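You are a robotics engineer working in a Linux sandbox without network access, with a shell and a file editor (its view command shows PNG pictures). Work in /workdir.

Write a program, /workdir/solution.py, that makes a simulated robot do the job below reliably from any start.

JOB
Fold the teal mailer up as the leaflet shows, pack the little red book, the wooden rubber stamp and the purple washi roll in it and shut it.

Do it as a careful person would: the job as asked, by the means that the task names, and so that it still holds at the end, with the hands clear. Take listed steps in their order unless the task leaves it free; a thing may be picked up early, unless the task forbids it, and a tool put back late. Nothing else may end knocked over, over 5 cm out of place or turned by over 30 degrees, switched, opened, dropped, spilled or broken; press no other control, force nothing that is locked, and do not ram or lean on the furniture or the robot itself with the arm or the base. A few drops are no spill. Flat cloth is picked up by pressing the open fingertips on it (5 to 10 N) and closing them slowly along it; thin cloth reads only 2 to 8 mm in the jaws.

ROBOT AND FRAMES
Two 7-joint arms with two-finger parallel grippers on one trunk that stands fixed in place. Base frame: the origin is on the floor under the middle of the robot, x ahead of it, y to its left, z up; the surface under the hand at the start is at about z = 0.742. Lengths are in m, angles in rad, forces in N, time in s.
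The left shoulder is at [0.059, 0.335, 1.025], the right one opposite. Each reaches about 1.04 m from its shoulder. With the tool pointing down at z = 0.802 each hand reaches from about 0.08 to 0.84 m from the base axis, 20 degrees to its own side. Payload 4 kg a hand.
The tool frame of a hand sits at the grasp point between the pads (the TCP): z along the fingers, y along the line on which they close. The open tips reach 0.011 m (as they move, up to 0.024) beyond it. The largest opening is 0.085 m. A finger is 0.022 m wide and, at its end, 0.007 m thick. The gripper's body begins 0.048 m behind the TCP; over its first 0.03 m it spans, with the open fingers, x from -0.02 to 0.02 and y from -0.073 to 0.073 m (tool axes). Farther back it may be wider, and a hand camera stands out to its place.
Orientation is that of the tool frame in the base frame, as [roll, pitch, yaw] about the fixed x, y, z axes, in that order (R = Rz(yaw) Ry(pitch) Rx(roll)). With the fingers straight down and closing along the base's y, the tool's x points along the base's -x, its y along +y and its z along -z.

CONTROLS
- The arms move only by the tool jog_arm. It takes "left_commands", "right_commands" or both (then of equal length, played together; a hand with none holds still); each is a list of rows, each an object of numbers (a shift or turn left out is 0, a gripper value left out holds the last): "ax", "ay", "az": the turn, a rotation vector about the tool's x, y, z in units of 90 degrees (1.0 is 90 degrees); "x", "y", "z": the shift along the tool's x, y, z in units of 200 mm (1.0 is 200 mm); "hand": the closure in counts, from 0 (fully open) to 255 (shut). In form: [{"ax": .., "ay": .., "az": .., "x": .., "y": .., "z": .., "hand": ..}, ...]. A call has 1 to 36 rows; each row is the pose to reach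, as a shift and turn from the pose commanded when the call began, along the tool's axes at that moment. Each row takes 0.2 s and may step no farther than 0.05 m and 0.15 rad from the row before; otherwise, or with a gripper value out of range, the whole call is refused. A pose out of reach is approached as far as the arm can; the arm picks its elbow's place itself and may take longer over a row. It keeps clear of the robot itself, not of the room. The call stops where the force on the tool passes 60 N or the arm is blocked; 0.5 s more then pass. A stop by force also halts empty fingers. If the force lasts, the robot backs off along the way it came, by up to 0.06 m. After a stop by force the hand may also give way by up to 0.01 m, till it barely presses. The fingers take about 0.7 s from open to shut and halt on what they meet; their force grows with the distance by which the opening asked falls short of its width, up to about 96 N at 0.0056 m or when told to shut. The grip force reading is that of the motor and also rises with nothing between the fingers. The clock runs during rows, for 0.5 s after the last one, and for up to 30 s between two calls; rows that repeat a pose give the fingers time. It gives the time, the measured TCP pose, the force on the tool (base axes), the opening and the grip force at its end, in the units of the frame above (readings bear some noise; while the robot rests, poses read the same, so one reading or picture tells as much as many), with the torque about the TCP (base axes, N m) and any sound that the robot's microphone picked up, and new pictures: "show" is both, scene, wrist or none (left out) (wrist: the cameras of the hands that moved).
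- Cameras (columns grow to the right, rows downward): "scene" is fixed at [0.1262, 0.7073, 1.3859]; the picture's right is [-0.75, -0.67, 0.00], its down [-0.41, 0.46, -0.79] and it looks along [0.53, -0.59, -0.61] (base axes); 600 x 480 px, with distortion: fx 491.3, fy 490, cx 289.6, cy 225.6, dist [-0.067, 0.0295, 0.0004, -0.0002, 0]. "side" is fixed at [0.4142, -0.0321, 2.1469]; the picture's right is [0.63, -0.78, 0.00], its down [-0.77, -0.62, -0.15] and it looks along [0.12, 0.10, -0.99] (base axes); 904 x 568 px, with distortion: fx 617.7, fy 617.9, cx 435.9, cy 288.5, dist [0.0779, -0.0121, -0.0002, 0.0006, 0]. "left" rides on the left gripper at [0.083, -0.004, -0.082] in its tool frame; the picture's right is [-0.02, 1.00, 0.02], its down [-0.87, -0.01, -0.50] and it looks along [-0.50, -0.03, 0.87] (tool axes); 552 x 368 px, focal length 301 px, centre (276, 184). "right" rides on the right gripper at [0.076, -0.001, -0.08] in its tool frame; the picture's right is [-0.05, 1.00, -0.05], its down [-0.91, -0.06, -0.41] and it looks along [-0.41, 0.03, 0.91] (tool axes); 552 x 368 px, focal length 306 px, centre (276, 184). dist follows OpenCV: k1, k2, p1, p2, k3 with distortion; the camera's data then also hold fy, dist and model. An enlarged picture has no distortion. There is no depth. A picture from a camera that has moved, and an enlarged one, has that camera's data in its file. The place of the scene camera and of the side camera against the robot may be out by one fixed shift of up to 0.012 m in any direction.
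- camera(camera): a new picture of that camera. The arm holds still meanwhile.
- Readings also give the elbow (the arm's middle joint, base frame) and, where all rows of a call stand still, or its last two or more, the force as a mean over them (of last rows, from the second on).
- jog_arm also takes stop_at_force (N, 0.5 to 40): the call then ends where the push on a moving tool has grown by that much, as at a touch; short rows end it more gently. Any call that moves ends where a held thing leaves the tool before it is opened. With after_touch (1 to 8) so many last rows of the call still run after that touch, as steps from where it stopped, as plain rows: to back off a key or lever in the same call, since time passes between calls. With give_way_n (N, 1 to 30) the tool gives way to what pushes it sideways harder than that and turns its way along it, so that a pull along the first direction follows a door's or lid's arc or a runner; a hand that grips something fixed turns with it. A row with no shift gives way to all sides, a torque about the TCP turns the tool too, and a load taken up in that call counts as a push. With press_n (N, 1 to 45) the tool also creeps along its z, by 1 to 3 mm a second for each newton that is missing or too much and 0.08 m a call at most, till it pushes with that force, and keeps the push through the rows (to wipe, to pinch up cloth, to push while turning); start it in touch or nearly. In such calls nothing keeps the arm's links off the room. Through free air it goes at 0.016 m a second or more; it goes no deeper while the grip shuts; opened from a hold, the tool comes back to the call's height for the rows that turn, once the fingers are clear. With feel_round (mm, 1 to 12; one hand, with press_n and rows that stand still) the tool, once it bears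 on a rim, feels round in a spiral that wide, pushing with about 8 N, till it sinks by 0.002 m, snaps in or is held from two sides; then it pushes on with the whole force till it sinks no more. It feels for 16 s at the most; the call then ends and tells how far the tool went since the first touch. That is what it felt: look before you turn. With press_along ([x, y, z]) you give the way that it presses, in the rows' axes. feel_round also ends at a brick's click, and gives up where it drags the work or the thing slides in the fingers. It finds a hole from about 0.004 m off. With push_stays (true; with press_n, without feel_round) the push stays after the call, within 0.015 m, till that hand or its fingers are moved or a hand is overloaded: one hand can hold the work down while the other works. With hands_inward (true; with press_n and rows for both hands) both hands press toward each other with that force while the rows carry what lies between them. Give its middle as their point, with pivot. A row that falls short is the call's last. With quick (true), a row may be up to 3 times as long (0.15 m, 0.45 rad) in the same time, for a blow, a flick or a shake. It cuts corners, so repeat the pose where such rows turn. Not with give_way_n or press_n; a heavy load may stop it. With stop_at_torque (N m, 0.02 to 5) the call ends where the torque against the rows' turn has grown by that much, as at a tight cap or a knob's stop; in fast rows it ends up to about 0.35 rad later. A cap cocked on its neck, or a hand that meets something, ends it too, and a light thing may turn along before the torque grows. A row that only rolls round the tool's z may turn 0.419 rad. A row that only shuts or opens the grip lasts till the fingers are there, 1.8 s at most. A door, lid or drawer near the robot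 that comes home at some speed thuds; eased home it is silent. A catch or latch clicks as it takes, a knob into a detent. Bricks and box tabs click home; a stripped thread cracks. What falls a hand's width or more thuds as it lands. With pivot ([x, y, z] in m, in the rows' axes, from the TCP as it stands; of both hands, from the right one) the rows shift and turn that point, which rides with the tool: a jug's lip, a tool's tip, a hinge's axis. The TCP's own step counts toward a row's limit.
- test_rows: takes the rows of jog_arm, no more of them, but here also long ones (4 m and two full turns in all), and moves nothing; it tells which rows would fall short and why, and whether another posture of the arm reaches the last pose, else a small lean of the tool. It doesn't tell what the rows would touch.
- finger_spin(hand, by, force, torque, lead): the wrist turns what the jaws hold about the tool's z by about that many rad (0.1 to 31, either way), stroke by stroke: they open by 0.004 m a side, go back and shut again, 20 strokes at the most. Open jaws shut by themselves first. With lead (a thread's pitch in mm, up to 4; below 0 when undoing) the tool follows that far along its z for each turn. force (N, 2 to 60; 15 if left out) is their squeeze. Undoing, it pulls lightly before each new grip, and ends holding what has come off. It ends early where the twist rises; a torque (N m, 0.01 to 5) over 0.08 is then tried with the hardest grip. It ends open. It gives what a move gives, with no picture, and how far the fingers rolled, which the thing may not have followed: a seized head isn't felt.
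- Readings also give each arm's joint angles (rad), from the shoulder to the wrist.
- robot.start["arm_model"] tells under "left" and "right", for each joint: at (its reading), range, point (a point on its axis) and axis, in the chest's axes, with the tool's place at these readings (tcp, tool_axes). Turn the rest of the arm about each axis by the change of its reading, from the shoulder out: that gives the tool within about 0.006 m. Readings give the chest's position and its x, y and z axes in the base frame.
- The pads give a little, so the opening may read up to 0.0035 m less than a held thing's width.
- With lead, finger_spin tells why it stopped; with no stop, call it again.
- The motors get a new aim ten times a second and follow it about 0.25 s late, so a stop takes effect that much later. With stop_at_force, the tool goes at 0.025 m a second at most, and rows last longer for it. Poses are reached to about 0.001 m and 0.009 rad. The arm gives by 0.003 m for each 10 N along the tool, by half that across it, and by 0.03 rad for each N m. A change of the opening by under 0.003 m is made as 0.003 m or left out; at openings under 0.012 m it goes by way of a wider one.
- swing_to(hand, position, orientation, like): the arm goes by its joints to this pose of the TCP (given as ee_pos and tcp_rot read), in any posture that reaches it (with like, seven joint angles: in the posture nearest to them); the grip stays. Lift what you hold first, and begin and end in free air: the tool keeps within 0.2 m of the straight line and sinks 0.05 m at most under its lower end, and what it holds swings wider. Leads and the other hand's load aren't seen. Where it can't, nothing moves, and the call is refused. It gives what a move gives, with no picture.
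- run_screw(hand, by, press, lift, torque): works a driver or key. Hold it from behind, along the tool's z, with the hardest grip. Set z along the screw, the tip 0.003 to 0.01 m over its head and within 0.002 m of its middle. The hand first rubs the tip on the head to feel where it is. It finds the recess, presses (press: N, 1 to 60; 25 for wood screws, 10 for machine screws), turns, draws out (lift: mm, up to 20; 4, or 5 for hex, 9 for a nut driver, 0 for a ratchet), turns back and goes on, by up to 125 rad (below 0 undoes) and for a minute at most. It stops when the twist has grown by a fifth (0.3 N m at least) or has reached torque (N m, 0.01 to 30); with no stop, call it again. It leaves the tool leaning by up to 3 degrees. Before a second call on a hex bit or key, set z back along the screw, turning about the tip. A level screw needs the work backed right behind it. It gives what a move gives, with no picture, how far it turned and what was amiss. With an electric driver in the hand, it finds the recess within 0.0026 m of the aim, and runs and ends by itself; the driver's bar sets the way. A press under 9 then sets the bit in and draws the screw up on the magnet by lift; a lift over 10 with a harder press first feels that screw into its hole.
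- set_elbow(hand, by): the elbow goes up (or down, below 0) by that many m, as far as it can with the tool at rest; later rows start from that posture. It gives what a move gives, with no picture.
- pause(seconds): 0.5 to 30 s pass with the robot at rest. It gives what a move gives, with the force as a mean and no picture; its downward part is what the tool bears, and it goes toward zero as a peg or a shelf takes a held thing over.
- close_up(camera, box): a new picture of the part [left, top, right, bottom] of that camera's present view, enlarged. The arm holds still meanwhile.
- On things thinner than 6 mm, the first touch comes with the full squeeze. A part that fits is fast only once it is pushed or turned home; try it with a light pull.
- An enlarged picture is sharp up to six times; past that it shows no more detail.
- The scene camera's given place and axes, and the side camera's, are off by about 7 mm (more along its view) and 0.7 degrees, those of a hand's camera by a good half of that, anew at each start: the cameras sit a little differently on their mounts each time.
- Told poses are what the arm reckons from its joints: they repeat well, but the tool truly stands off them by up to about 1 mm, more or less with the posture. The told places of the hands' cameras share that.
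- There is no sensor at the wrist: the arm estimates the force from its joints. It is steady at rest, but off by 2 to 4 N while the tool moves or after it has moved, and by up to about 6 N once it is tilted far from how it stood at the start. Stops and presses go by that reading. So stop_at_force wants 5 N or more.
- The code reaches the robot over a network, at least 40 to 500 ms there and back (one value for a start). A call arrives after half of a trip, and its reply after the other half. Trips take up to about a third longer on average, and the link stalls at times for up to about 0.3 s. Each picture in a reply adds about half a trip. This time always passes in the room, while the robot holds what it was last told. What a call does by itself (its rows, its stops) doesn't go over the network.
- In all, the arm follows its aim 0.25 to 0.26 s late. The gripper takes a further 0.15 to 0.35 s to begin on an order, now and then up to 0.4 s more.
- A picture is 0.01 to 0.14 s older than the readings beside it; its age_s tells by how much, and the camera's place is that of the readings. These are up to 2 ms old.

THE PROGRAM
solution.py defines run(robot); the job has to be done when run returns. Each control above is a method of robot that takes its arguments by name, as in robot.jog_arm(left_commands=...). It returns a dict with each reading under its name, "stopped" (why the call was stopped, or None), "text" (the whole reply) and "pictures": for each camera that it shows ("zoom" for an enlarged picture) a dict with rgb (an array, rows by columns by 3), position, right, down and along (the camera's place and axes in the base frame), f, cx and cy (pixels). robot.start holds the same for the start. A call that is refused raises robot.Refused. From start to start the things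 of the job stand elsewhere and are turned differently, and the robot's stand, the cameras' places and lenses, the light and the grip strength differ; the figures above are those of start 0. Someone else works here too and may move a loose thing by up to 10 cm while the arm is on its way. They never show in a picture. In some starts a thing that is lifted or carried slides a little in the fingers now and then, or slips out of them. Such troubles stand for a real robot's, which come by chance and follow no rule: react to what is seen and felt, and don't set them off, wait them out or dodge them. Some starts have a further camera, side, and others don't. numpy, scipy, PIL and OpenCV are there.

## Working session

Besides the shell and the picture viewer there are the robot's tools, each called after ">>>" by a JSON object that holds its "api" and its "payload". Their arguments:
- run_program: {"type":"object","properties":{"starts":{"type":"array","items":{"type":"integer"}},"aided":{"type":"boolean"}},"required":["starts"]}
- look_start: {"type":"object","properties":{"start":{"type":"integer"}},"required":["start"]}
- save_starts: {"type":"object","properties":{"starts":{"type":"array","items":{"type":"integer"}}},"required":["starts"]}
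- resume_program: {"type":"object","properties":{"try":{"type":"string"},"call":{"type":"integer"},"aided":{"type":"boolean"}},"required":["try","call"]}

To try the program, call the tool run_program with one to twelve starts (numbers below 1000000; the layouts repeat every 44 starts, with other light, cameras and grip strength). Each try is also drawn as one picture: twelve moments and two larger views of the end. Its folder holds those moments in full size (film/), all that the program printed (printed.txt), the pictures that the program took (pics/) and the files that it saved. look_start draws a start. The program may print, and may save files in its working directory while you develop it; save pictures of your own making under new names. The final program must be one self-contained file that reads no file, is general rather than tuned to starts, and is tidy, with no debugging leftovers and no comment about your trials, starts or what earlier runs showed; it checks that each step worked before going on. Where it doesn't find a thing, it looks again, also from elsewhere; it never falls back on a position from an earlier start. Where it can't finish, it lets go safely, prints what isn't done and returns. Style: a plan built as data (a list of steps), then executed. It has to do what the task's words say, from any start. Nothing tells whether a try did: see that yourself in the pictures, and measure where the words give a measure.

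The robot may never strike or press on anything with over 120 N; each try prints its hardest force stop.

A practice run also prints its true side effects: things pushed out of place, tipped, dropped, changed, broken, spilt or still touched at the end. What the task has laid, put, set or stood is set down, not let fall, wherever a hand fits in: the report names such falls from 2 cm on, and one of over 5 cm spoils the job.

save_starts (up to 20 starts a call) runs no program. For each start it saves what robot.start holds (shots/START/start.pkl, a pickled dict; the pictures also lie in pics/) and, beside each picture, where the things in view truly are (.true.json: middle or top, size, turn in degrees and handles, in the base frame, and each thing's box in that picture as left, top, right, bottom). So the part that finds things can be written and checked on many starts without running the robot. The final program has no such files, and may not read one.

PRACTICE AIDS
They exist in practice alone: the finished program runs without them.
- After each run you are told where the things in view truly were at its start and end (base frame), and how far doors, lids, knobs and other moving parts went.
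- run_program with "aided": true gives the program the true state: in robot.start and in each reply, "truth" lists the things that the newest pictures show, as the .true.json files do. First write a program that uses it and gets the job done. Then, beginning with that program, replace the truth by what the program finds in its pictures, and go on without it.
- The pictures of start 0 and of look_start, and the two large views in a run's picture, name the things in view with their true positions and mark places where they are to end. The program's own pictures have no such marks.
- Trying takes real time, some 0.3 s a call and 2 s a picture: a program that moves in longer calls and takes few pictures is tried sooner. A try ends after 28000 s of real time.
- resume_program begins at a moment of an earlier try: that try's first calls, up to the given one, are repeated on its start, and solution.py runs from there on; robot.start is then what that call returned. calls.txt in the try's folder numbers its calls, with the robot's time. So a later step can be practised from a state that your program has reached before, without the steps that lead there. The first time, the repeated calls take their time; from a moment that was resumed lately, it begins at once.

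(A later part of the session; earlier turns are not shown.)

>>> {"api": "run_program", "payload": {"starts": [69,139,114], "aided": true}}

```text
start 69: the program ran to its end; ended at 82 s after 43 calls; force stops 0; side effects: mailer is still touched; picture: runs/052_start69/film.png
truly, at the start (base frame, m): teal mailer middle [0.446, 0.297, 0.744], turned -77.0 degrees; little red book middle [0.575, -0.17, 0.757], turned -45.0 degrees; teal mailer inside top [0.45, 0.297, 0.746], turned -77.0 degrees; wooden rubber stamp middle [0.504, -0.123, 0.757], turned 11.0 degrees; purple washi roll middle [0.427, -0.131, 0.757], turned -33.0 degrees; teal mailer back wall middle [0.539, 0.318, 0.744], turned to -0.0 degrees (shut 90.0, open 0.0); teal mailer right outer wall middle [0.475, 0.165, 0.744], turned to -0.0 degrees (shut 90.0, open 0.0); teal mailer right back ear middle [0.564, 0.199, 0.744], turned to 0.0 degrees (shut 90.0, open 0.0); order board middle [0.502, -0.149, 0.75], turned -96.0 degrees; teal mailer front wall middle [0.353, 0.276, 0.744], turned to 0.0 degrees (shut 90.0, open 0.0); teal mailer right wall top middle [0.484, 0.126, 0.744], turned to 0.0 degrees (shut 90.0, open 0.0); teal mailer right front ear middle [0.381, 0.158, 0.744], turned to -0.0 degrees (shut 90.0, open 0.0); teal mailer right inner wall middle [0.493, 0.088, 0.744], turned to 0.0 degrees (shut 90.0, open 0.0); teal mailer lid middle [0.631, 0.338, 0.744], turned to -0.0 degrees (shut 90.0, open 0.0); teal mailer right lid wing middle [0.656, 0.227, 0.744], turned to 0.0 degrees (shut 90.0, open 0.0); teal mailer left back ear middle [0.511, 0.436, 0.744], turned to 0.0 degrees (shut 90.0, open 0.0)
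truly, at the end (base frame, m): teal mailer middle [0.428, 0.274, 0.744], turned -70.0 degrees; little red book middle [0.575, -0.17, 0.757], turned -45.0 degrees; teal mailer inside top [0.431, 0.275, 0.746], turned -70.0 degrees; wooden rubber stamp middle [0.504, -0.123, 0.757], turned 11.0 degrees; purple washi roll middle [0.427, -0.131, 0.757], turned -33.0 degrees; teal mailer back wall middle [0.517, 0.307, 0.744], turned to 0.0 degrees (shut 90.0, open 0.0); teal mailer front wall middle [0.338, 0.241, 0.744], turned to -0.0 degrees (shut 90.0, open 0.0); teal mailer left back ear middle [0.475, 0.42, 0.744], turned to 0.0 degrees (shut 90.0, open 0.0); teal mailer right front ear middle [0.38, 0.128, 0.744], turned to 0.0 degrees (shut 90.0, open 0.0); teal mailer left outer wall middle [0.381, 0.401, 0.744], turned to 0.0 degrees (shut 90.0, open 0.0); teal mailer right outer wall middle [0.474, 0.147, 0.744], turned to 0.0 degrees (shut 90.0, open 0.0); teal mailer lid middle [0.606, 0.339, 0.744], turned to -0.0 degrees (shut 90.0, open 0.0); teal mailer left wall top middle [0.368, 0.438, 0.744], turned to 0.0 degrees (shut 90.0, open 0.0); teal mailer right back ear middle [0.557, 0.192, 0.744], turned to 0.0 degrees (shut 90.0, open 0.0); teal mailer left front ear middle [0.298, 0.356, 0.744], turned to 0.0 degrees (shut 90.0, open 0.0); teal mailer right wall top middle [0.487, 0.11, 0.744], turned to 0.1 degrees (shut 90.0, open 0.0)
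truly, parts that move: teal mailer back wall turns from 90 (shut) to 0 (open) degrees: -0 at the start, -0 to -0 on the way, 0 at the end; teal mailer right outer wall turns from 90 (shut) to 0 (open) degrees: -0 at the start, -0 to -0 on the way, 0 at the end; teal mailer right back ear turns from 90 (shut) to 0 (open) degrees: 0 at the start, 0 to 0 on the way, 0 at the end; teal mailer front wall turns from 90 (shut) to 0 (open) degrees: 0 at the start, 0 to 0 on the way, -0 at the end; teal mailer right wall top turns from 90 (shut) to 0 (open) degrees: 0 at the start, 0 to 0.1 on the way, 0.1 at the end; teal mailer right front ear turns from 90 (shut) to 0 (open) degrees: -0 at the start, -0 to -0 on the way, 0 at the end; teal mailer right inner wall turns from 90 (shut) to 0 (open) degrees: 0 at the start, 0 to 0 on the way, -0 at the end; teal mailer lid turns from 90 (shut) to 0 (open) degrees: -0 at the start, -0 to -0 on the way, -0 at the end
EXC 5 the front panel stands at 2 degrees

start 139: the program ran to its end; ended at 587 s after 309 calls; force stops 0; side effects: mailer flap is still touched; picture: runs/052_start139/film.png
truly, at the start (base frame, m): teal mailer middle [0.412, 0.214, 0.746], turned -77.0 degrees; little red book middle [0.519, -0.209, 0.759], turned 142.0 degrees; teal mailer inside top [0.415, 0.214, 0.748], turned -77.0 degrees; wooden rubber stamp middle [0.43, -0.226, 0.759], turned 111.0 degrees; purple washi roll middle [0.345, -0.231, 0.759], turned -171.0 degrees; order board middle [0.439, -0.217, 0.752], turned -94.0 degrees; teal mailer back wall middle [0.505, 0.235, 0.746], turned to -0.0 degrees (shut 90.0, open 0.0); teal mailer lid middle [0.596, 0.257, 0.746], turned to -0.0 degrees (shut 90.0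, open 0.0); teal mailer left back ear middle [0.475, 0.353, 0.746], turned to 0.0 degrees (shut 90.0, open 0.0); teal mailer left lid wing middle [0.57, 0.368, 0.746], turned to 0.0 degrees (shut 90.0, open 0.0); folded red t-shirt middle [0.573, -0.432, 0.775]; teal mailer right back ear middle [0.531, 0.117, 0.746], turned to 0.0 degrees (shut 90.0, open 0.0); teal mailer right lid wing middle [0.622, 0.145, 0.746], turned to 0.0 degrees (shut 90.0, open 0.0); teal mailer tuck flap middle [0.684, 0.277, 0.746], turned to -0.0 degrees (shut 90.0, open 0.0); teal mailer left outer wall middle [0.381, 0.345, 0.746], turned to -0.0 degrees (shut 90.0, open 0.0); folded red t-shirt middle [0.577, -0.425, 0.755]
truly, at the end (base frame, m): teal mailer middle [0.49, 0.199, 0.746], turned -90.0 degrees; little red book middle [0.492, 0.25, 0.756], turned 178.0 degrees; teal mailer inside top [0.494, 0.199, 0.748], turned -90.0 degrees; wooden rubber stamp middle [0.469, 0.173, 0.756], turned -90.0 degrees; purple washi roll middle [0.517, 0.17, 0.756], turned -140.0 degrees; teal mailer tuck flap middle [0.564, 0.2, 0.966], turned to 1.3 degrees (shut 90.0, open 0.0); teal mailer left lid wing middle [0.555, 0.314, 0.876], turned to -0.0 degrees (shut 90.0, open 0.0); teal mailer lid middle [0.556, 0.2, 0.876], turned to -5.5 degrees (shut 90.0, open 0.0); teal mailer right wall top middle [0.49, 0.104, 0.819], turned to 86.9 degrees (shut 90.0, open 0.0); teal mailer right lid wing middle [0.556, 0.085, 0.876], turned to -0.0 degrees (shut 90.0, open 0.0); teal mailer left wall top middle [0.49, 0.295, 0.819], turned to 87.2 degrees (shut 90.0, open 0.0); teal mailer right outer wall middle [0.49, 0.101, 0.783], turned to 89.6 degrees (shut 90.0, open 0.0); teal mailer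 right front ear middle [0.457, 0.104, 0.782], turned to 89.5 degrees (shut 90.0, open 0.0); order board middle [0.439, -0.217, 0.752], turned -94.0 degrees; teal mailer right inner wall middle [0.49, 0.108, 0.784], turned to 92.5 degrees (shut 90.0, open 0.0); teal mailer right back ear middle [0.523, 0.104, 0.782], turned to 89.5 degrees (shut 90.0, open 0.0)
truly, parts that move: teal mailer back wall turns from 90 (shut) to 0 (open) degrees: -0 at the start, -0 to 163.2 on the way, 89.5 at the end; teal mailer lid turns from 90 (shut) to 0 (open) degrees: -0 at the start, -26.5 to 35.2 on the way, -5.5 at the end; teal mailer left back ear turns from 90 (shut) to 0 (open) degrees: 0 at the start, -78.8 to 166.4 on the way, 89.5 at the end; teal mailer left lid wing turns from 90 (shut) to 0 (open) degrees: 0 at the start, 0 to 6.5 on the way, -0 at the end; teal mailer right back ear turns from 90 (shut) to 0 (open) degrees: 0 at the start, -78.8 to 164.1 on the way, 89.5 at the end; teal mailer right lid wing turns from 90 (shut) to 0 (open) degrees: 0 at the start, 0 to 0 on the way, -0 at the end; teal mailer tuck flap turns from 90 (shut) to 0 (open) degrees: -0 at the start, -0.1 to 1.3 on the way, 1.3 at the end; teal mailer left outer wall turns from 90 (shut) to 0 (open) degrees: -0 at the start, -0 to 90.3 on the way, 89.6 at the end

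start 114: the program ran to its end; ended at 579 s after 342 calls; force stops 0; side effects: mailer flap is still touched; picture: runs/052_start114/film.png
truly, at the start (base frame, m): teal mailer middle [0.413, 0.16, 0.743], turned -127.0 degrees; little red book middle [0.472, -0.267, 0.755], turned -158.0 degrees; teal mailer inside top [0.416, 0.158, 0.745], turned -127.0 degrees; wooden rubber stamp middle [0.38, -0.25, 0.756], turned 30.0 degrees; purple washi roll middle [0.322, -0.217, 0.756], turned 159.0 degrees; teal mailer back wall middle [0.489, 0.103, 0.743], turned to -0.0 degrees (shut 90.0, open 0.0); teal mailer right back ear middle [0.415, 0.007, 0.743], turned to 0.0 degrees (shut 90.0, open 0.0); order board middle [0.402, -0.245, 0.749], turned -97.0 degrees; teal mailer right outer wall middle [0.332, 0.052, 0.743], turned to -0.0 degrees (shut 90.0, open 0.0); teal mailer lid middle [0.564, 0.046, 0.743], turned to -0.0 degrees (shut 90.0, open 0.0); teal mailer left back ear middle [0.561, 0.201, 0.743], turned to 0.0 degrees (shut 90.0, open 0.0); teal mailer front wall middle [0.337, 0.217, 0.743], turned to 0.0 degrees (shut 90.0, open 0.0); teal mailer left outer wall middle [0.494, 0.268, 0.743], turned to -0.0 degrees (shut 90.0, open 0.0); teal mailer right wall top middle [0.308, 0.02, 0.743], turned to 0.0 degrees (shut 90.0, open 0.0); teal mailer right lid wing middle [0.495, -0.045, 0.743], turned to 0.0 degrees (shut 90.0, open 0.0); teal mailer right front ear middle [0.264, 0.12, 0.743], turned to -0.0 degrees (shut 90.0, open 0.0)
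truly, at the end (base frame, m): teal mailer middle [0.511, 0.195, 0.743], turned -87.0 degrees; little red book middle [0.503, 0.243, 0.752], turned 4.0 degrees; teal mailer inside top [0.515, 0.195, 0.745], turned -87.0 degrees; wooden rubber stamp middle [0.49, 0.167, 0.753], turned 93.0 degrees; purple washi roll middle [0.535, 0.165, 0.761], turned -165.0 degrees; teal mailer tuck flap middle [0.554, 0.198, 0.963], turned to 0.5 degrees (shut 90.0, open 0.0); teal mailer left lid wing middle [0.558, 0.312, 0.873], turned to 0.1 degrees (shut 90.0, open 0.0); teal mailer lid middle [0.564, 0.198, 0.873], turned to 7.4 degrees (shut 90.0, open 0.0); teal mailer left wall top middle [0.506, 0.29, 0.816], turned to 89.0 degrees (shut 90.0, open 0.0); teal mailer right wall top middle [0.517, 0.1, 0.816], turned to 87.2 degrees (shut 90.0, open 0.0); teal mailer right lid wing middle [0.571, 0.084, 0.873], turned to 0.2 degrees (shut 90.0, open 0.0); teal mailer right front ear middle [0.484, 0.098, 0.778], turned to 89.5 degrees (shut 90.0, open 0.0); teal mailer right outer wall middle [0.517, 0.097, 0.78], turned to 89.6 degrees (shut 90.0, open 0.0); teal mailer right inner wall middle [0.517, 0.104, 0.78], turned to 92.2 degrees (shut 90.0, open 0.0); teal mailer left back ear middle [0.539, 0.292, 0.779], turned to 89.5 degrees (shut 90.0, open 0.0); teal mailer left inner wall middle [0.506, 0.286, 0.78], turned to 90.4 degrees (shut 90.0, open 0.0)
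truly, parts that move: teal mailer back wall turns from 90 (shut) to 0 (open) degrees: -0 at the start, -0 to 146.1 on the way, 89.3 at the end; teal mailer right back ear turns from 90 (shut) to 0 (open) degrees: 0 at the start, -19.8 to 157.5 on the way, 89.5 at the end; teal mailer right outer wall turns from 90 (shut) to 0 (open) degrees: -0 at the start, -0 to 90.3 on the way, 89.6 at the end; teal mailer lid turns from 90 (shut) to 0 (open) degrees: -0 at the start, -0 to 20.1 on the way, 7.4 at the end; teal mailer left back ear turns from 90 (shut) to 0 (open) degrees: 0 at the start, -19.8 to 157.1 on the way, 89.5 at the end; teal mailer front wall turns from 90 (shut) to 0 (open) degrees: 0 at the start, 0 to 161.7 on the way, 89.5 at the end; teal mailer left outer wall turns from 90 (shut) to 0 (open) degrees: -0 at the start, -0.6 to 90.4 on the way, 89.6 at the end; teal mailer right wall top turns from 90 (shut) to 0 (open) degrees: 0 at the start, -0.2 to 93.8 on the way, 87.2 at the end
```

```bash
cd /workdir && dev/s 52 69 3 5 | grep -v "crease_down\|go_freely" | cut -c1-170; dev/s 52 139 18 18 | cut -c1-190;  dev/s 52 139 15 15 | cut -c1-190
```

```text
# 052_start69
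== 3 measure where the blank lies
4 LOOK(2 2 0) 1.00 zerr1.0
8 LOOK(0 0 0) 0.97
9 20s survey L(35.2 70.6 15.7) e(0.1 0.5 -0.3) F(0 0 -1) w0.0 R(-35.0 -169.5 16.4) e(-0.1 0.6 0.4) F(-1 0 1) w0.0
10 21s survey L(36.0 70.3 2.2) e(0.9 0.3 3.2) F(-2 1 7) w0.0 R(-34.4 -169.4 1.9) e(0.6 0.6 2.9) F(-2 0 6) w0.0
11 22s press L(36.2 70.3 2.0) e(1.1 0.3 5.6) F(-3 0 14) w0.0
12 23s press lF(-2 0 14) R(-34.3 -169.3 1.8) e(0.6 0.7 6.0) F(-2 -1 11) w0.0
13 25s survey L(35.0 70.1 56.6) e(-0.1 0.1 0.2) F(0 -0 -2) w0.0 R(-35.4 -169.3 56.1) e(-0.4 0.7 0.3) F(0 1 1) w0.0
== 4 turn the blank to face the robot
15 32s square_up L(29.6 151.0 52.7) e(0.0 0.4 0.2) F(0 1 -2) w0.0 R(70.4 -173.9 53.0) e(-0.4 0.7 0.4) F(0 -0 0) w0.0
18 LOOK(1 4 0) 1.00 zerr-0.5
== 5 raise the front wall
20 39s hold_down L(42.3 11.5 8.3) e(0.2 -0.4 15.4) F(-6 6 41) w0.0
23 LOOK(0 0 -0) 0.98
24 42s lift_by_edge lF(-6 6 41) R(-116.3 -29.9 2.5) e(-3.5 0.1 0.5) F(-4 0 2) w45.2 g2
25 43s lift_by_edge lF(-6 6 41) R(-115.6 -29.7 2.4) e(-9.5 0.5 0.3) F(-12 -3 5) w46.0 g6
26 45s lift_by_edge lF(-3 6 40) R(-101.3 -27.8 6.4) e(-2.5 2.1 4.4) F(-4 0 7) w45.6 g3
27 46s lift_by_edge lF(-3 5 39) R(-96.8 -27.5 6.1) e(-4.9 2.5 4.1) F(-7 0 7) w45.6 g4
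28 47s lift_by_edge lF(-3 6 39) R(-87.8 -27.7 5.9) e(-3.0 2.2 3.9) F(-5 1 7) w45.6 g3
29 54s lift_by_edge lF(-3 6 40) R(-94.3 -29.8 63.6) e(0.4 0.2 -0.6) F(0 0 0) w45.2
32 LOOK(3 0 0) 0.98 front=17[-0]
33 62s raise_front lF(-3 6 40) R(12.7 -41.8 33.6) e(-0.2 0.7 -0.9) F(0 1 0) w45.2
40 81s raise_front lF(-3 5 39) R(-67.4 -33.9 55.2) e(0.2 1.3 0.2) F(0 1 1) w45.2
43 LOOK(0 0 0) 0.86 front=2 lfe=-44[0] rfe=-44[0]
^^^^^^^^^^^^^^^^^
  File "solution.py", line 1583, in check
    raise Failed(f"the {name} panel stands at {self.mailer.bend[name]:.0f} degrees")
<run_path>.Failed: the front panel stands at 2 degrees

# 052_start139
== 18 raise the left outer wall
194 390s go_freely L(-21.3 267.3 30.5) e(-1.2 0.3 -0.5) F(0 -1 -2) w0.0 rF(2 1 8)
197 LOOK(0 1 0) 0.96 lbe=99
198 394s raise_side L(-20.8 241.9 6.0) e(-0.7 -0.2 -0.0) F(-1 1 -2) w0.0 R(-60.6 -50.0 51.8) e(-0.3 -0.1 0.6) F(0 1 1) w2.7 g65
199 396s raise_side R(-59.7 -43.0 45.7) e(0.5 0.9 4.7) F(2 2 8) w2.7 g64
200 401s raise_side L(-21.0 140.4 120.6) e(-1.0 0.3 -0.1) F(-2 2 -4) w75.2 rF(3 2 9)
203 LOOK(0 -1 0) 0.97 lo=86 lt=5 li=5
# 052_start139
== 15 raise the right outer wall
162 332s go_freely lF(-1 -5 8) R(-20.1 -266.9 32.3) e(-0.1 -0.0 1.2) F(1 -1 3) w0.0
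165 LOOK(0 0 0) 0.97
166 336s raise_side L(-60.6 47.4 51.1) e(-0.1 -0.1 -0.3) F(-1 -1 0) w2.7 g65 R(-20.1 -242.0 6.9) e(-0.1 -0.1 0.7) F(1 -2 2) w0.0
167 338s raise_side L(-60.4 41.8 44.4) e(-0.1 0.0 3.5) F(-1 0 10) w2.7 g65
168 343s raise_side R(-20.1 -139.8 121.6) e(-0.1 0.2 0.9) F(1 -2 2) w75.2
171 LOOK(0 1 0) 0.95 ro=86 rt=6 ri=6
```

```bash
cd /workdir; wc -l src/*.py; cat src/a_core.py
```

```text
  321 src/a_core.py
  347 src/b_see.py
  115 src/c_things.py
  407 src/d_fold.py
  197 src/e_pack.py
  157 src/f_shut.py
  151 src/z_plan.py
 1695 total
"""Fold a roll-end mailer, pack three things in it and shut it.

Lengths are in mm and angles in degrees, except where the robot is spoken to. The work is laid out in
the mailer's frame: origin on the table under the middle of its floor, x to the lid, y to the left, z up.
"""
import re
from collections import namedtuple
from contextlib import suppress

import cv2
import numpy as np
from scipy.optimize import minimize
from scipy.spatial.transform import Rotation

X, Y, Z = np.eye(3)
SIDE = {"left": 1, "right": -1}
OTHER = {"left": "right", "right": "left"}


class Failed(Exception):
    """A step did not do what it should."""


def sin(angle):
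    return np.sin(np.radians(angle))


def cos(angle):
    return np.cos(np.radians(angle))


def bearing(vector):
    return np.degrees(np.arctan2(vector[1], vector[0]))


def wrap(angle, period=360):
    return (angle + period / 2) % period - period / 2


def turn(axis, angle=1.0):
    """The rotation about an axis by its length times the angle."""
    return Rotation.from_rotvec(np.radians(np.asarray(axis, float) * angle)).as_matrix()


def spread(first, last, step):
    """Even steps from first to last, both included."""
    return np.linspace(first, last, int(np.ceil(abs(last - first) / step)) + 1)


# ---------------------------------------------------------------- the mailer

CARD = 3.0
Panel = namedtuple("Panel", "parent hinge out outline")


def cut_blank():
    """The panels as they lie flat: parent, a point of the crease, the way out from it, the outline."""
    def panel(parent, hinge, out, outline, flip=(1, 1)):
        return Panel(parent, np.append(np.multiply(hinge, flip), CARD / 2),
                     np.append(np.multiply(out, flip), 0.0), np.multiply(outline, flip).astype(float))

    def mirrored(half, flip):
        return half + [tuple(np.multiply(corner, flip)) for corner in reversed(half)]

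    ear = [(63, 95), (131, 95), (128, 126), (114.5, 149.5), (66.5, 149.5), (63, 146)]
    inner = [(56.3, 177.9), (53.2, 249.5), (43, 249.5), (41, 252.5), (23, 252.5), (21, 249.5)]
    wing = [(135, 87), (137, 100), (143, 113), (152, 125), (165, 138), (182, 151), (218, 151), (240, 87)]
    front = [(-59, 95), (-132, 95), (-132, 12), (-123.5, 8.5), (-120, 2)]
    flap = [(246.7, 83), (293, 83), (303, 80), (310, 73), (313, 63)]
    panels = {
        "floor": panel(None, (0, 0), (1, 0), mirrored([(-59, 98.2), (59, 98.2)], (1, -1))),
        "front": panel("floor", (-59, 0), (-1, 0), mirrored(front, (1, -1))),
        "back": panel("floor", (59, 0), (1, 0), mirrored([(59, 95), (132, 95)], (1, -1))),
        "lid": panel("back", (132, 0), (1, 0), mirrored([(132, 87), (246.7, 87)], (1, -1))),
        "flap": panel("lid", (246.7, 0), (1, 0), mirrored(flap, (1, -1))),
    }
    for side, s in SIDE.items():
        panels[side + " front ear"] = panel("front", (59, 95), (0, 1), ear, (-1, s))
        panels[side + " back ear"] = panel("back", (59, 95), (0, 1), ear, (1, s))
        panels[side + " outer"] = panel("floor", (0, 98.2), (0, 1), mirrored([(60.5, 98.2), (60.5, 171.3)], (-1, 1)), (1, s))
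        panels[side + " top"] = panel(side + " outer", (0, 171.3), (0, 1), mirrored([(56.3, 171.3), (56.3, 177.9)], (-1, 1)), (1, s))
        panels[side + " inner"] = panel(side + " top", (0, 177.9), (0, 1), mirrored(inner, (-1, 1)), (1, s))
        panels[side + " wing"] = panel("lid", (132, 87), (0, 1), wing, (1, s))
    return panels


PANELS = cut_blank()


class Mailer:
    """What is known of the mailer: where it is and how far each crease is bent."""

    def __init__(self, origin=(0, 0, 0), yaw=0.0):
        self.origin = np.array(origin, float)
        self.yaw = yaw
        self.bend = dict.fromkeys(PANELS, 0.0)

    @property
    def axes(self):
        return turn(Z, self.yaw)

    def to_base(self, points):
        return np.asarray(points, float) @ self.axes.T + self.origin

    def from_base(self, points):
        return (np.asarray(points, float) - self.origin) @ self.axes

    def placements(self):
        """For each panel, the rotation and shift that take it from lying flat to where it is now."""
        placed = {}
        for name, panel in PANELS.items():
            rotation, shift = placed.get(panel.parent, (np.eye(3), np.zeros(3)))
            bent = rotation @ turn(np.cross(panel.out, Z), self.bend[name])
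            placed[name] = bent, shift + (rotation - bent) @ panel.hinge
        return placed

    def bent(self, **bends):
        """The mailer as it would be with these creases bent otherwise."""
        other = Mailer(self.origin, self.yaw)
        other.bend = {**self.bend, **bends}
        return other

    def spot(self, name, point):
        """Where a point of a panel, given as on the flat blank, is now."""
        rotation, shift = self.placements()[name]
        return rotation @ point + shift

    def crease(self, name, at=None):
        """A panel's crease as it stands now, abreast of the point of the flat blank that is given."""
        panel = PANELS[name]
        rotation, shift = self.placements()[panel.parent]
        point = panel.hinge if at is None else np.append(at, CARD / 2)
        point = point - panel.out * ((point - panel.hinge) @ panel.out)
        return Crease(rotation @ point + shift, rotation @ panel.out, rotation @ Z)


class Crease(namedtuple("Crease", "point out up")):
    """A point on a crease, the way its panel runs when unbent, and the way it bends from there."""

    def along(self, angle):
        return self.out * cos(angle) + self.up * sin(angle)

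    def ahead(self, angle):
        return self.along(angle + 90)

    def back_face(self, angle, radius):
        return self.point + radius * self.along(angle) - CARD / 2 * self.ahead(angle)

    def carry(self, point, angle):
        """Where a point gets to that turns about the crease by this angle."""
        return self.point + turn(np.cross(self.out, self.up), angle) @ (point - self.point)


# ---------------------------------------------------------------- the hands

SHOULDER = {hand: (59, 335 * s, 1025) for hand, s in SIDE.items()}
ARM, WRIST, OPEN = 705.0, 310.0, 85.0
TIP, BACKING, HALF_FINGER = 7.0, 12.0, 11.0
Pose = namedtuple("Pose", "tcp rotation width")
SHORT = re.compile(r"as far as the arm can: row (\d+).*?short by ([\d.]+) m and ([\d.]+) rad")


def stance(camera, lean=(0, 0)):
    """A hand pointing down with its camera at this bearing, then leaning so far toward x and y."""
    return turn([-lean[1], lean[0], 0]) @ turn(Z, camera) @ np.diag([1.0, -1.0, -1.0])


def stance_angles(hand, rotation):
    """The camera's bearing, within the wrist's range, and the lean of a hand."""
    up = -rotation[:, 2]
    lean = up[:2] / max(np.hypot(*up[:2]), 1e-9) * np.degrees(np.arccos(np.clip(up[2], -1, 1)))
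    camera = bearing(turn([lean[1], -lean[0], 0]) @ rotation[:, 0])
    middle = -45 * SIDE[hand]
    return np.array([middle + wrap(camera - middle), *lean])


def tip_reach(width):
    """How far the fingertips stand beyond the TCP at this opening."""
    return 11 + 57 * (np.sqrt(1 - (max(width, 0) / 114 - 0.0976) ** 2) - 0.7617)


def tips_at(point, rotation, width=0.0):
    """The pose that puts the middle between the fingertips at the point."""
    return Pose(np.asarray(point, float) - rotation[:, 2] * tip_reach(width), rotation, width)


def tips_of(pose):
    return pose.tcp + pose.rotation[:, 2] * tip_reach(pose.width)


def finger_stands_out(rotation, back, direction):
    """How far a fingertip, whose back faces the given way, stands out in a direction from the end of its pad."""
    x, _, z = rotation.T @ direction
    y = back @ direction
    return max(HALF_FINGER * abs(x) + TIP * max(y, 0), 7 * abs(x) + BACKING * y - 9 * z)


class Hands:
    """Moves the hands through poses that are given in the mailer's frame."""

    def __init__(self, robot, mailer):
        self.robot, self.mailer = robot, mailer
        self.reading = robot.start
        self.aim = {hand: self.read_pose(hand) for hand in SIDE}
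        self.clicks = 0

    def read_pose(self, hand):
        return Pose(np.array(self.reading[hand + "_ee_pos"]) * 1000,
                    Rotation.from_euler("xyz", self.reading[hand + "_tcp_rot"]).as_matrix(),
                    self.reading[hand + "_gripper_width"] * 1000)

    def heard(self, reply):
        self.clicks += reply["text"].count("click")
        return reply

    def take_aim_from_reading(self, hand):
        self.aim[hand] = self.read_pose(hand)._replace(width=self.aim[hand].width)

    def swing(self, hand, pose, like):
        goal = Pose(self.mailer.to_base(pose.tcp), self.mailer.axes @ pose.rotation, self.aim[hand].width)
        self.reading = self.robot.swing_to(hand=hand, position=(goal.tcp / 1000).tolist(), like=list(like),
                                           orientation=Rotation.from_matrix(goal.rotation).as_euler("xyz").tolist())
        self.aim[hand] = goal

    def in_mailer_frame(self, pose):
        return Pose(self.mailer.from_base(pose.tcp), self.mailer.axes.T @ pose.rotation, pose.width)

    def asked(self, hand):
        return self.in_mailer_frame(self.aim[hand])

    def tips(self, hand):
        return tips_of(self.in_mailer_frame(self.read_pose(hand)))

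    def width(self, hand):
        return self.read_pose(hand).width

    def force(self, hand):
        return np.array(self.reading[hand + "_wrist_force"]) @ self.mailer.axes

    def shifted(self, hand, by=(0, 0, 0), width=None):
        pose = self.asked(hand)
        return Pose(pose.tcp + by, pose.rotation, pose.width if width is None else width)

    def within_reach(self, hand, pose):
        """The pose, drawn level toward the shoulder as far as the arm's length calls for."""
        wrist = pose.tcp - WRIST * pose.rotation[:, 2] - self.mailer.from_base(SHOULDER[hand])
        level = np.hypot(*wrist[:2])
        return pose._replace(tcp=pose.tcp - (wrist - wrist[2] * Z) * max(0, 1 - np.sqrt(ARM ** 2 - wrist[2] ** 2) / level))

    def go(self, hand, *poses, **options):
        return self.go_together({hand: poses}, **options)

    def go_freely(self, paths):
        """A move that ends in free air, where it shows if the robot has shifted its aim on some earlier touch."""
        self.go_together(paths)
        for hand in paths:
            if np.linalg.norm(self.read_pose(hand).tcp - self.aim[hand].tcp) > 2.0:
                try:
                    self.swing(hand, self.asked(hand), self.reading[hand + "_joint angles"])
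                except self.robot.Refused:
                    self.take_aim_from_reading(hand)

    def go_together(self, paths, step=40.0, rest=0, **options):
        """Follow a list of poses with each hand. Tells whether they got to the end without a touch or a loss."""
        rows, undisturbed = self.cut_into_rows(paths, step), True
        rows += rows[-1:] * rest
        while rows:
            chunk = rows[:36]
            commands = {hand + "_commands": [self.row(hand, poses[hand]) for poses in chunk] for hand in paths}
            self.reading = self.heard(self.robot.jog_arm(**commands, **options))
            self.aim.update(chunk[-1])
            stopped, short = self.reading["stopped"] or "", SHORT.search(self.reading["text"])
            if not stopped and not short:
                rows = rows[36:]
                continue
            aims = dict(self.aim)
            for hand in SIDE:
                if hand in paths or stopped and np.linalg.norm(self.force(hand)) < 10:
                    self.take_aim_from_reading(hand)
            if "left the tool" in stopped:
                row = re.search(r"row (\d+)", stopped)
                rows, undisturbed = rows[(int(row[1]) if row else len(chunk)) - 1:], False
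            elif stopped and "stop_at_force" in options:
                return False
            elif stopped or float(short[2]) > 0.008 or float(short[3]) > 0.12:
                raise Failed("a move fell short: " + (stopped or "out of reach"))
            else:
                rows = rows[int(short[1]):]
            paths = {hand: [self.in_mailer_frame(poses.get(hand, aims[hand])) for poses in rows] for hand in (SIDE if stopped else paths)}
            rows = self.cut_into_rows(paths, 40)
        return undisturbed

    def cut_into_rows(self, paths, step):
        rows, now = [], {hand: self.aim[hand] for hand in paths}
        for index in range(max(map(len, paths.values()))):
            legs, count = {}, 1
            for hand, poses in paths.items():
                pose = poses[min(index, len(poses) - 1)]
                goal = Pose(self.mailer.to_base(pose.tcp), self.mailer.axes @ pose.rotation, pose.width)
                start, end = (np.array([*p.tcp, *stance_angles(hand, p.rotation), p.width]) for p in (now[hand], goal))
                change = end - start
                count = max(count, np.linalg.norm(change[:3]) / step, np.linalg.norm(change[3:6]) / 8.0)
                legs[hand], now[hand] = (start, change), goal
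            count = int(np.ceil(count - 1e-6))
            while True:
                cut = [{hand: Pose(v[:3], stance(v[3], v[4:6]), v[6]) for hand, (start, change) in legs.items()
                        for v in [start + change * k / count]} for k in range(count + 1)]
                if all(np.trace(a[hand].rotation.T @ b[hand].rotation) > 1 + 2 * np.cos(0.146)
                       for a, b in zip(cut, cut[1:]) for hand in legs):
                    break
                count += 1
            rows += cut[1:]
        return rows

    def row(self, hand, pose):
        aim = self.aim[hand]
        shift = aim.rotation.T @ (pose.tcp - aim.tcp) / 200
        twist = Rotation.from_matrix(aim.rotation.T @ pose.rotation).as_rotvec() / (np.pi / 2)
        closure = np.clip(255 * (1 - pose.width / OPEN), 0, 255)
        return dict(zip(("x", "y", "z", "ax", "ay", "az", "hand"), map(float, (*shift, *twist, closure))))
```

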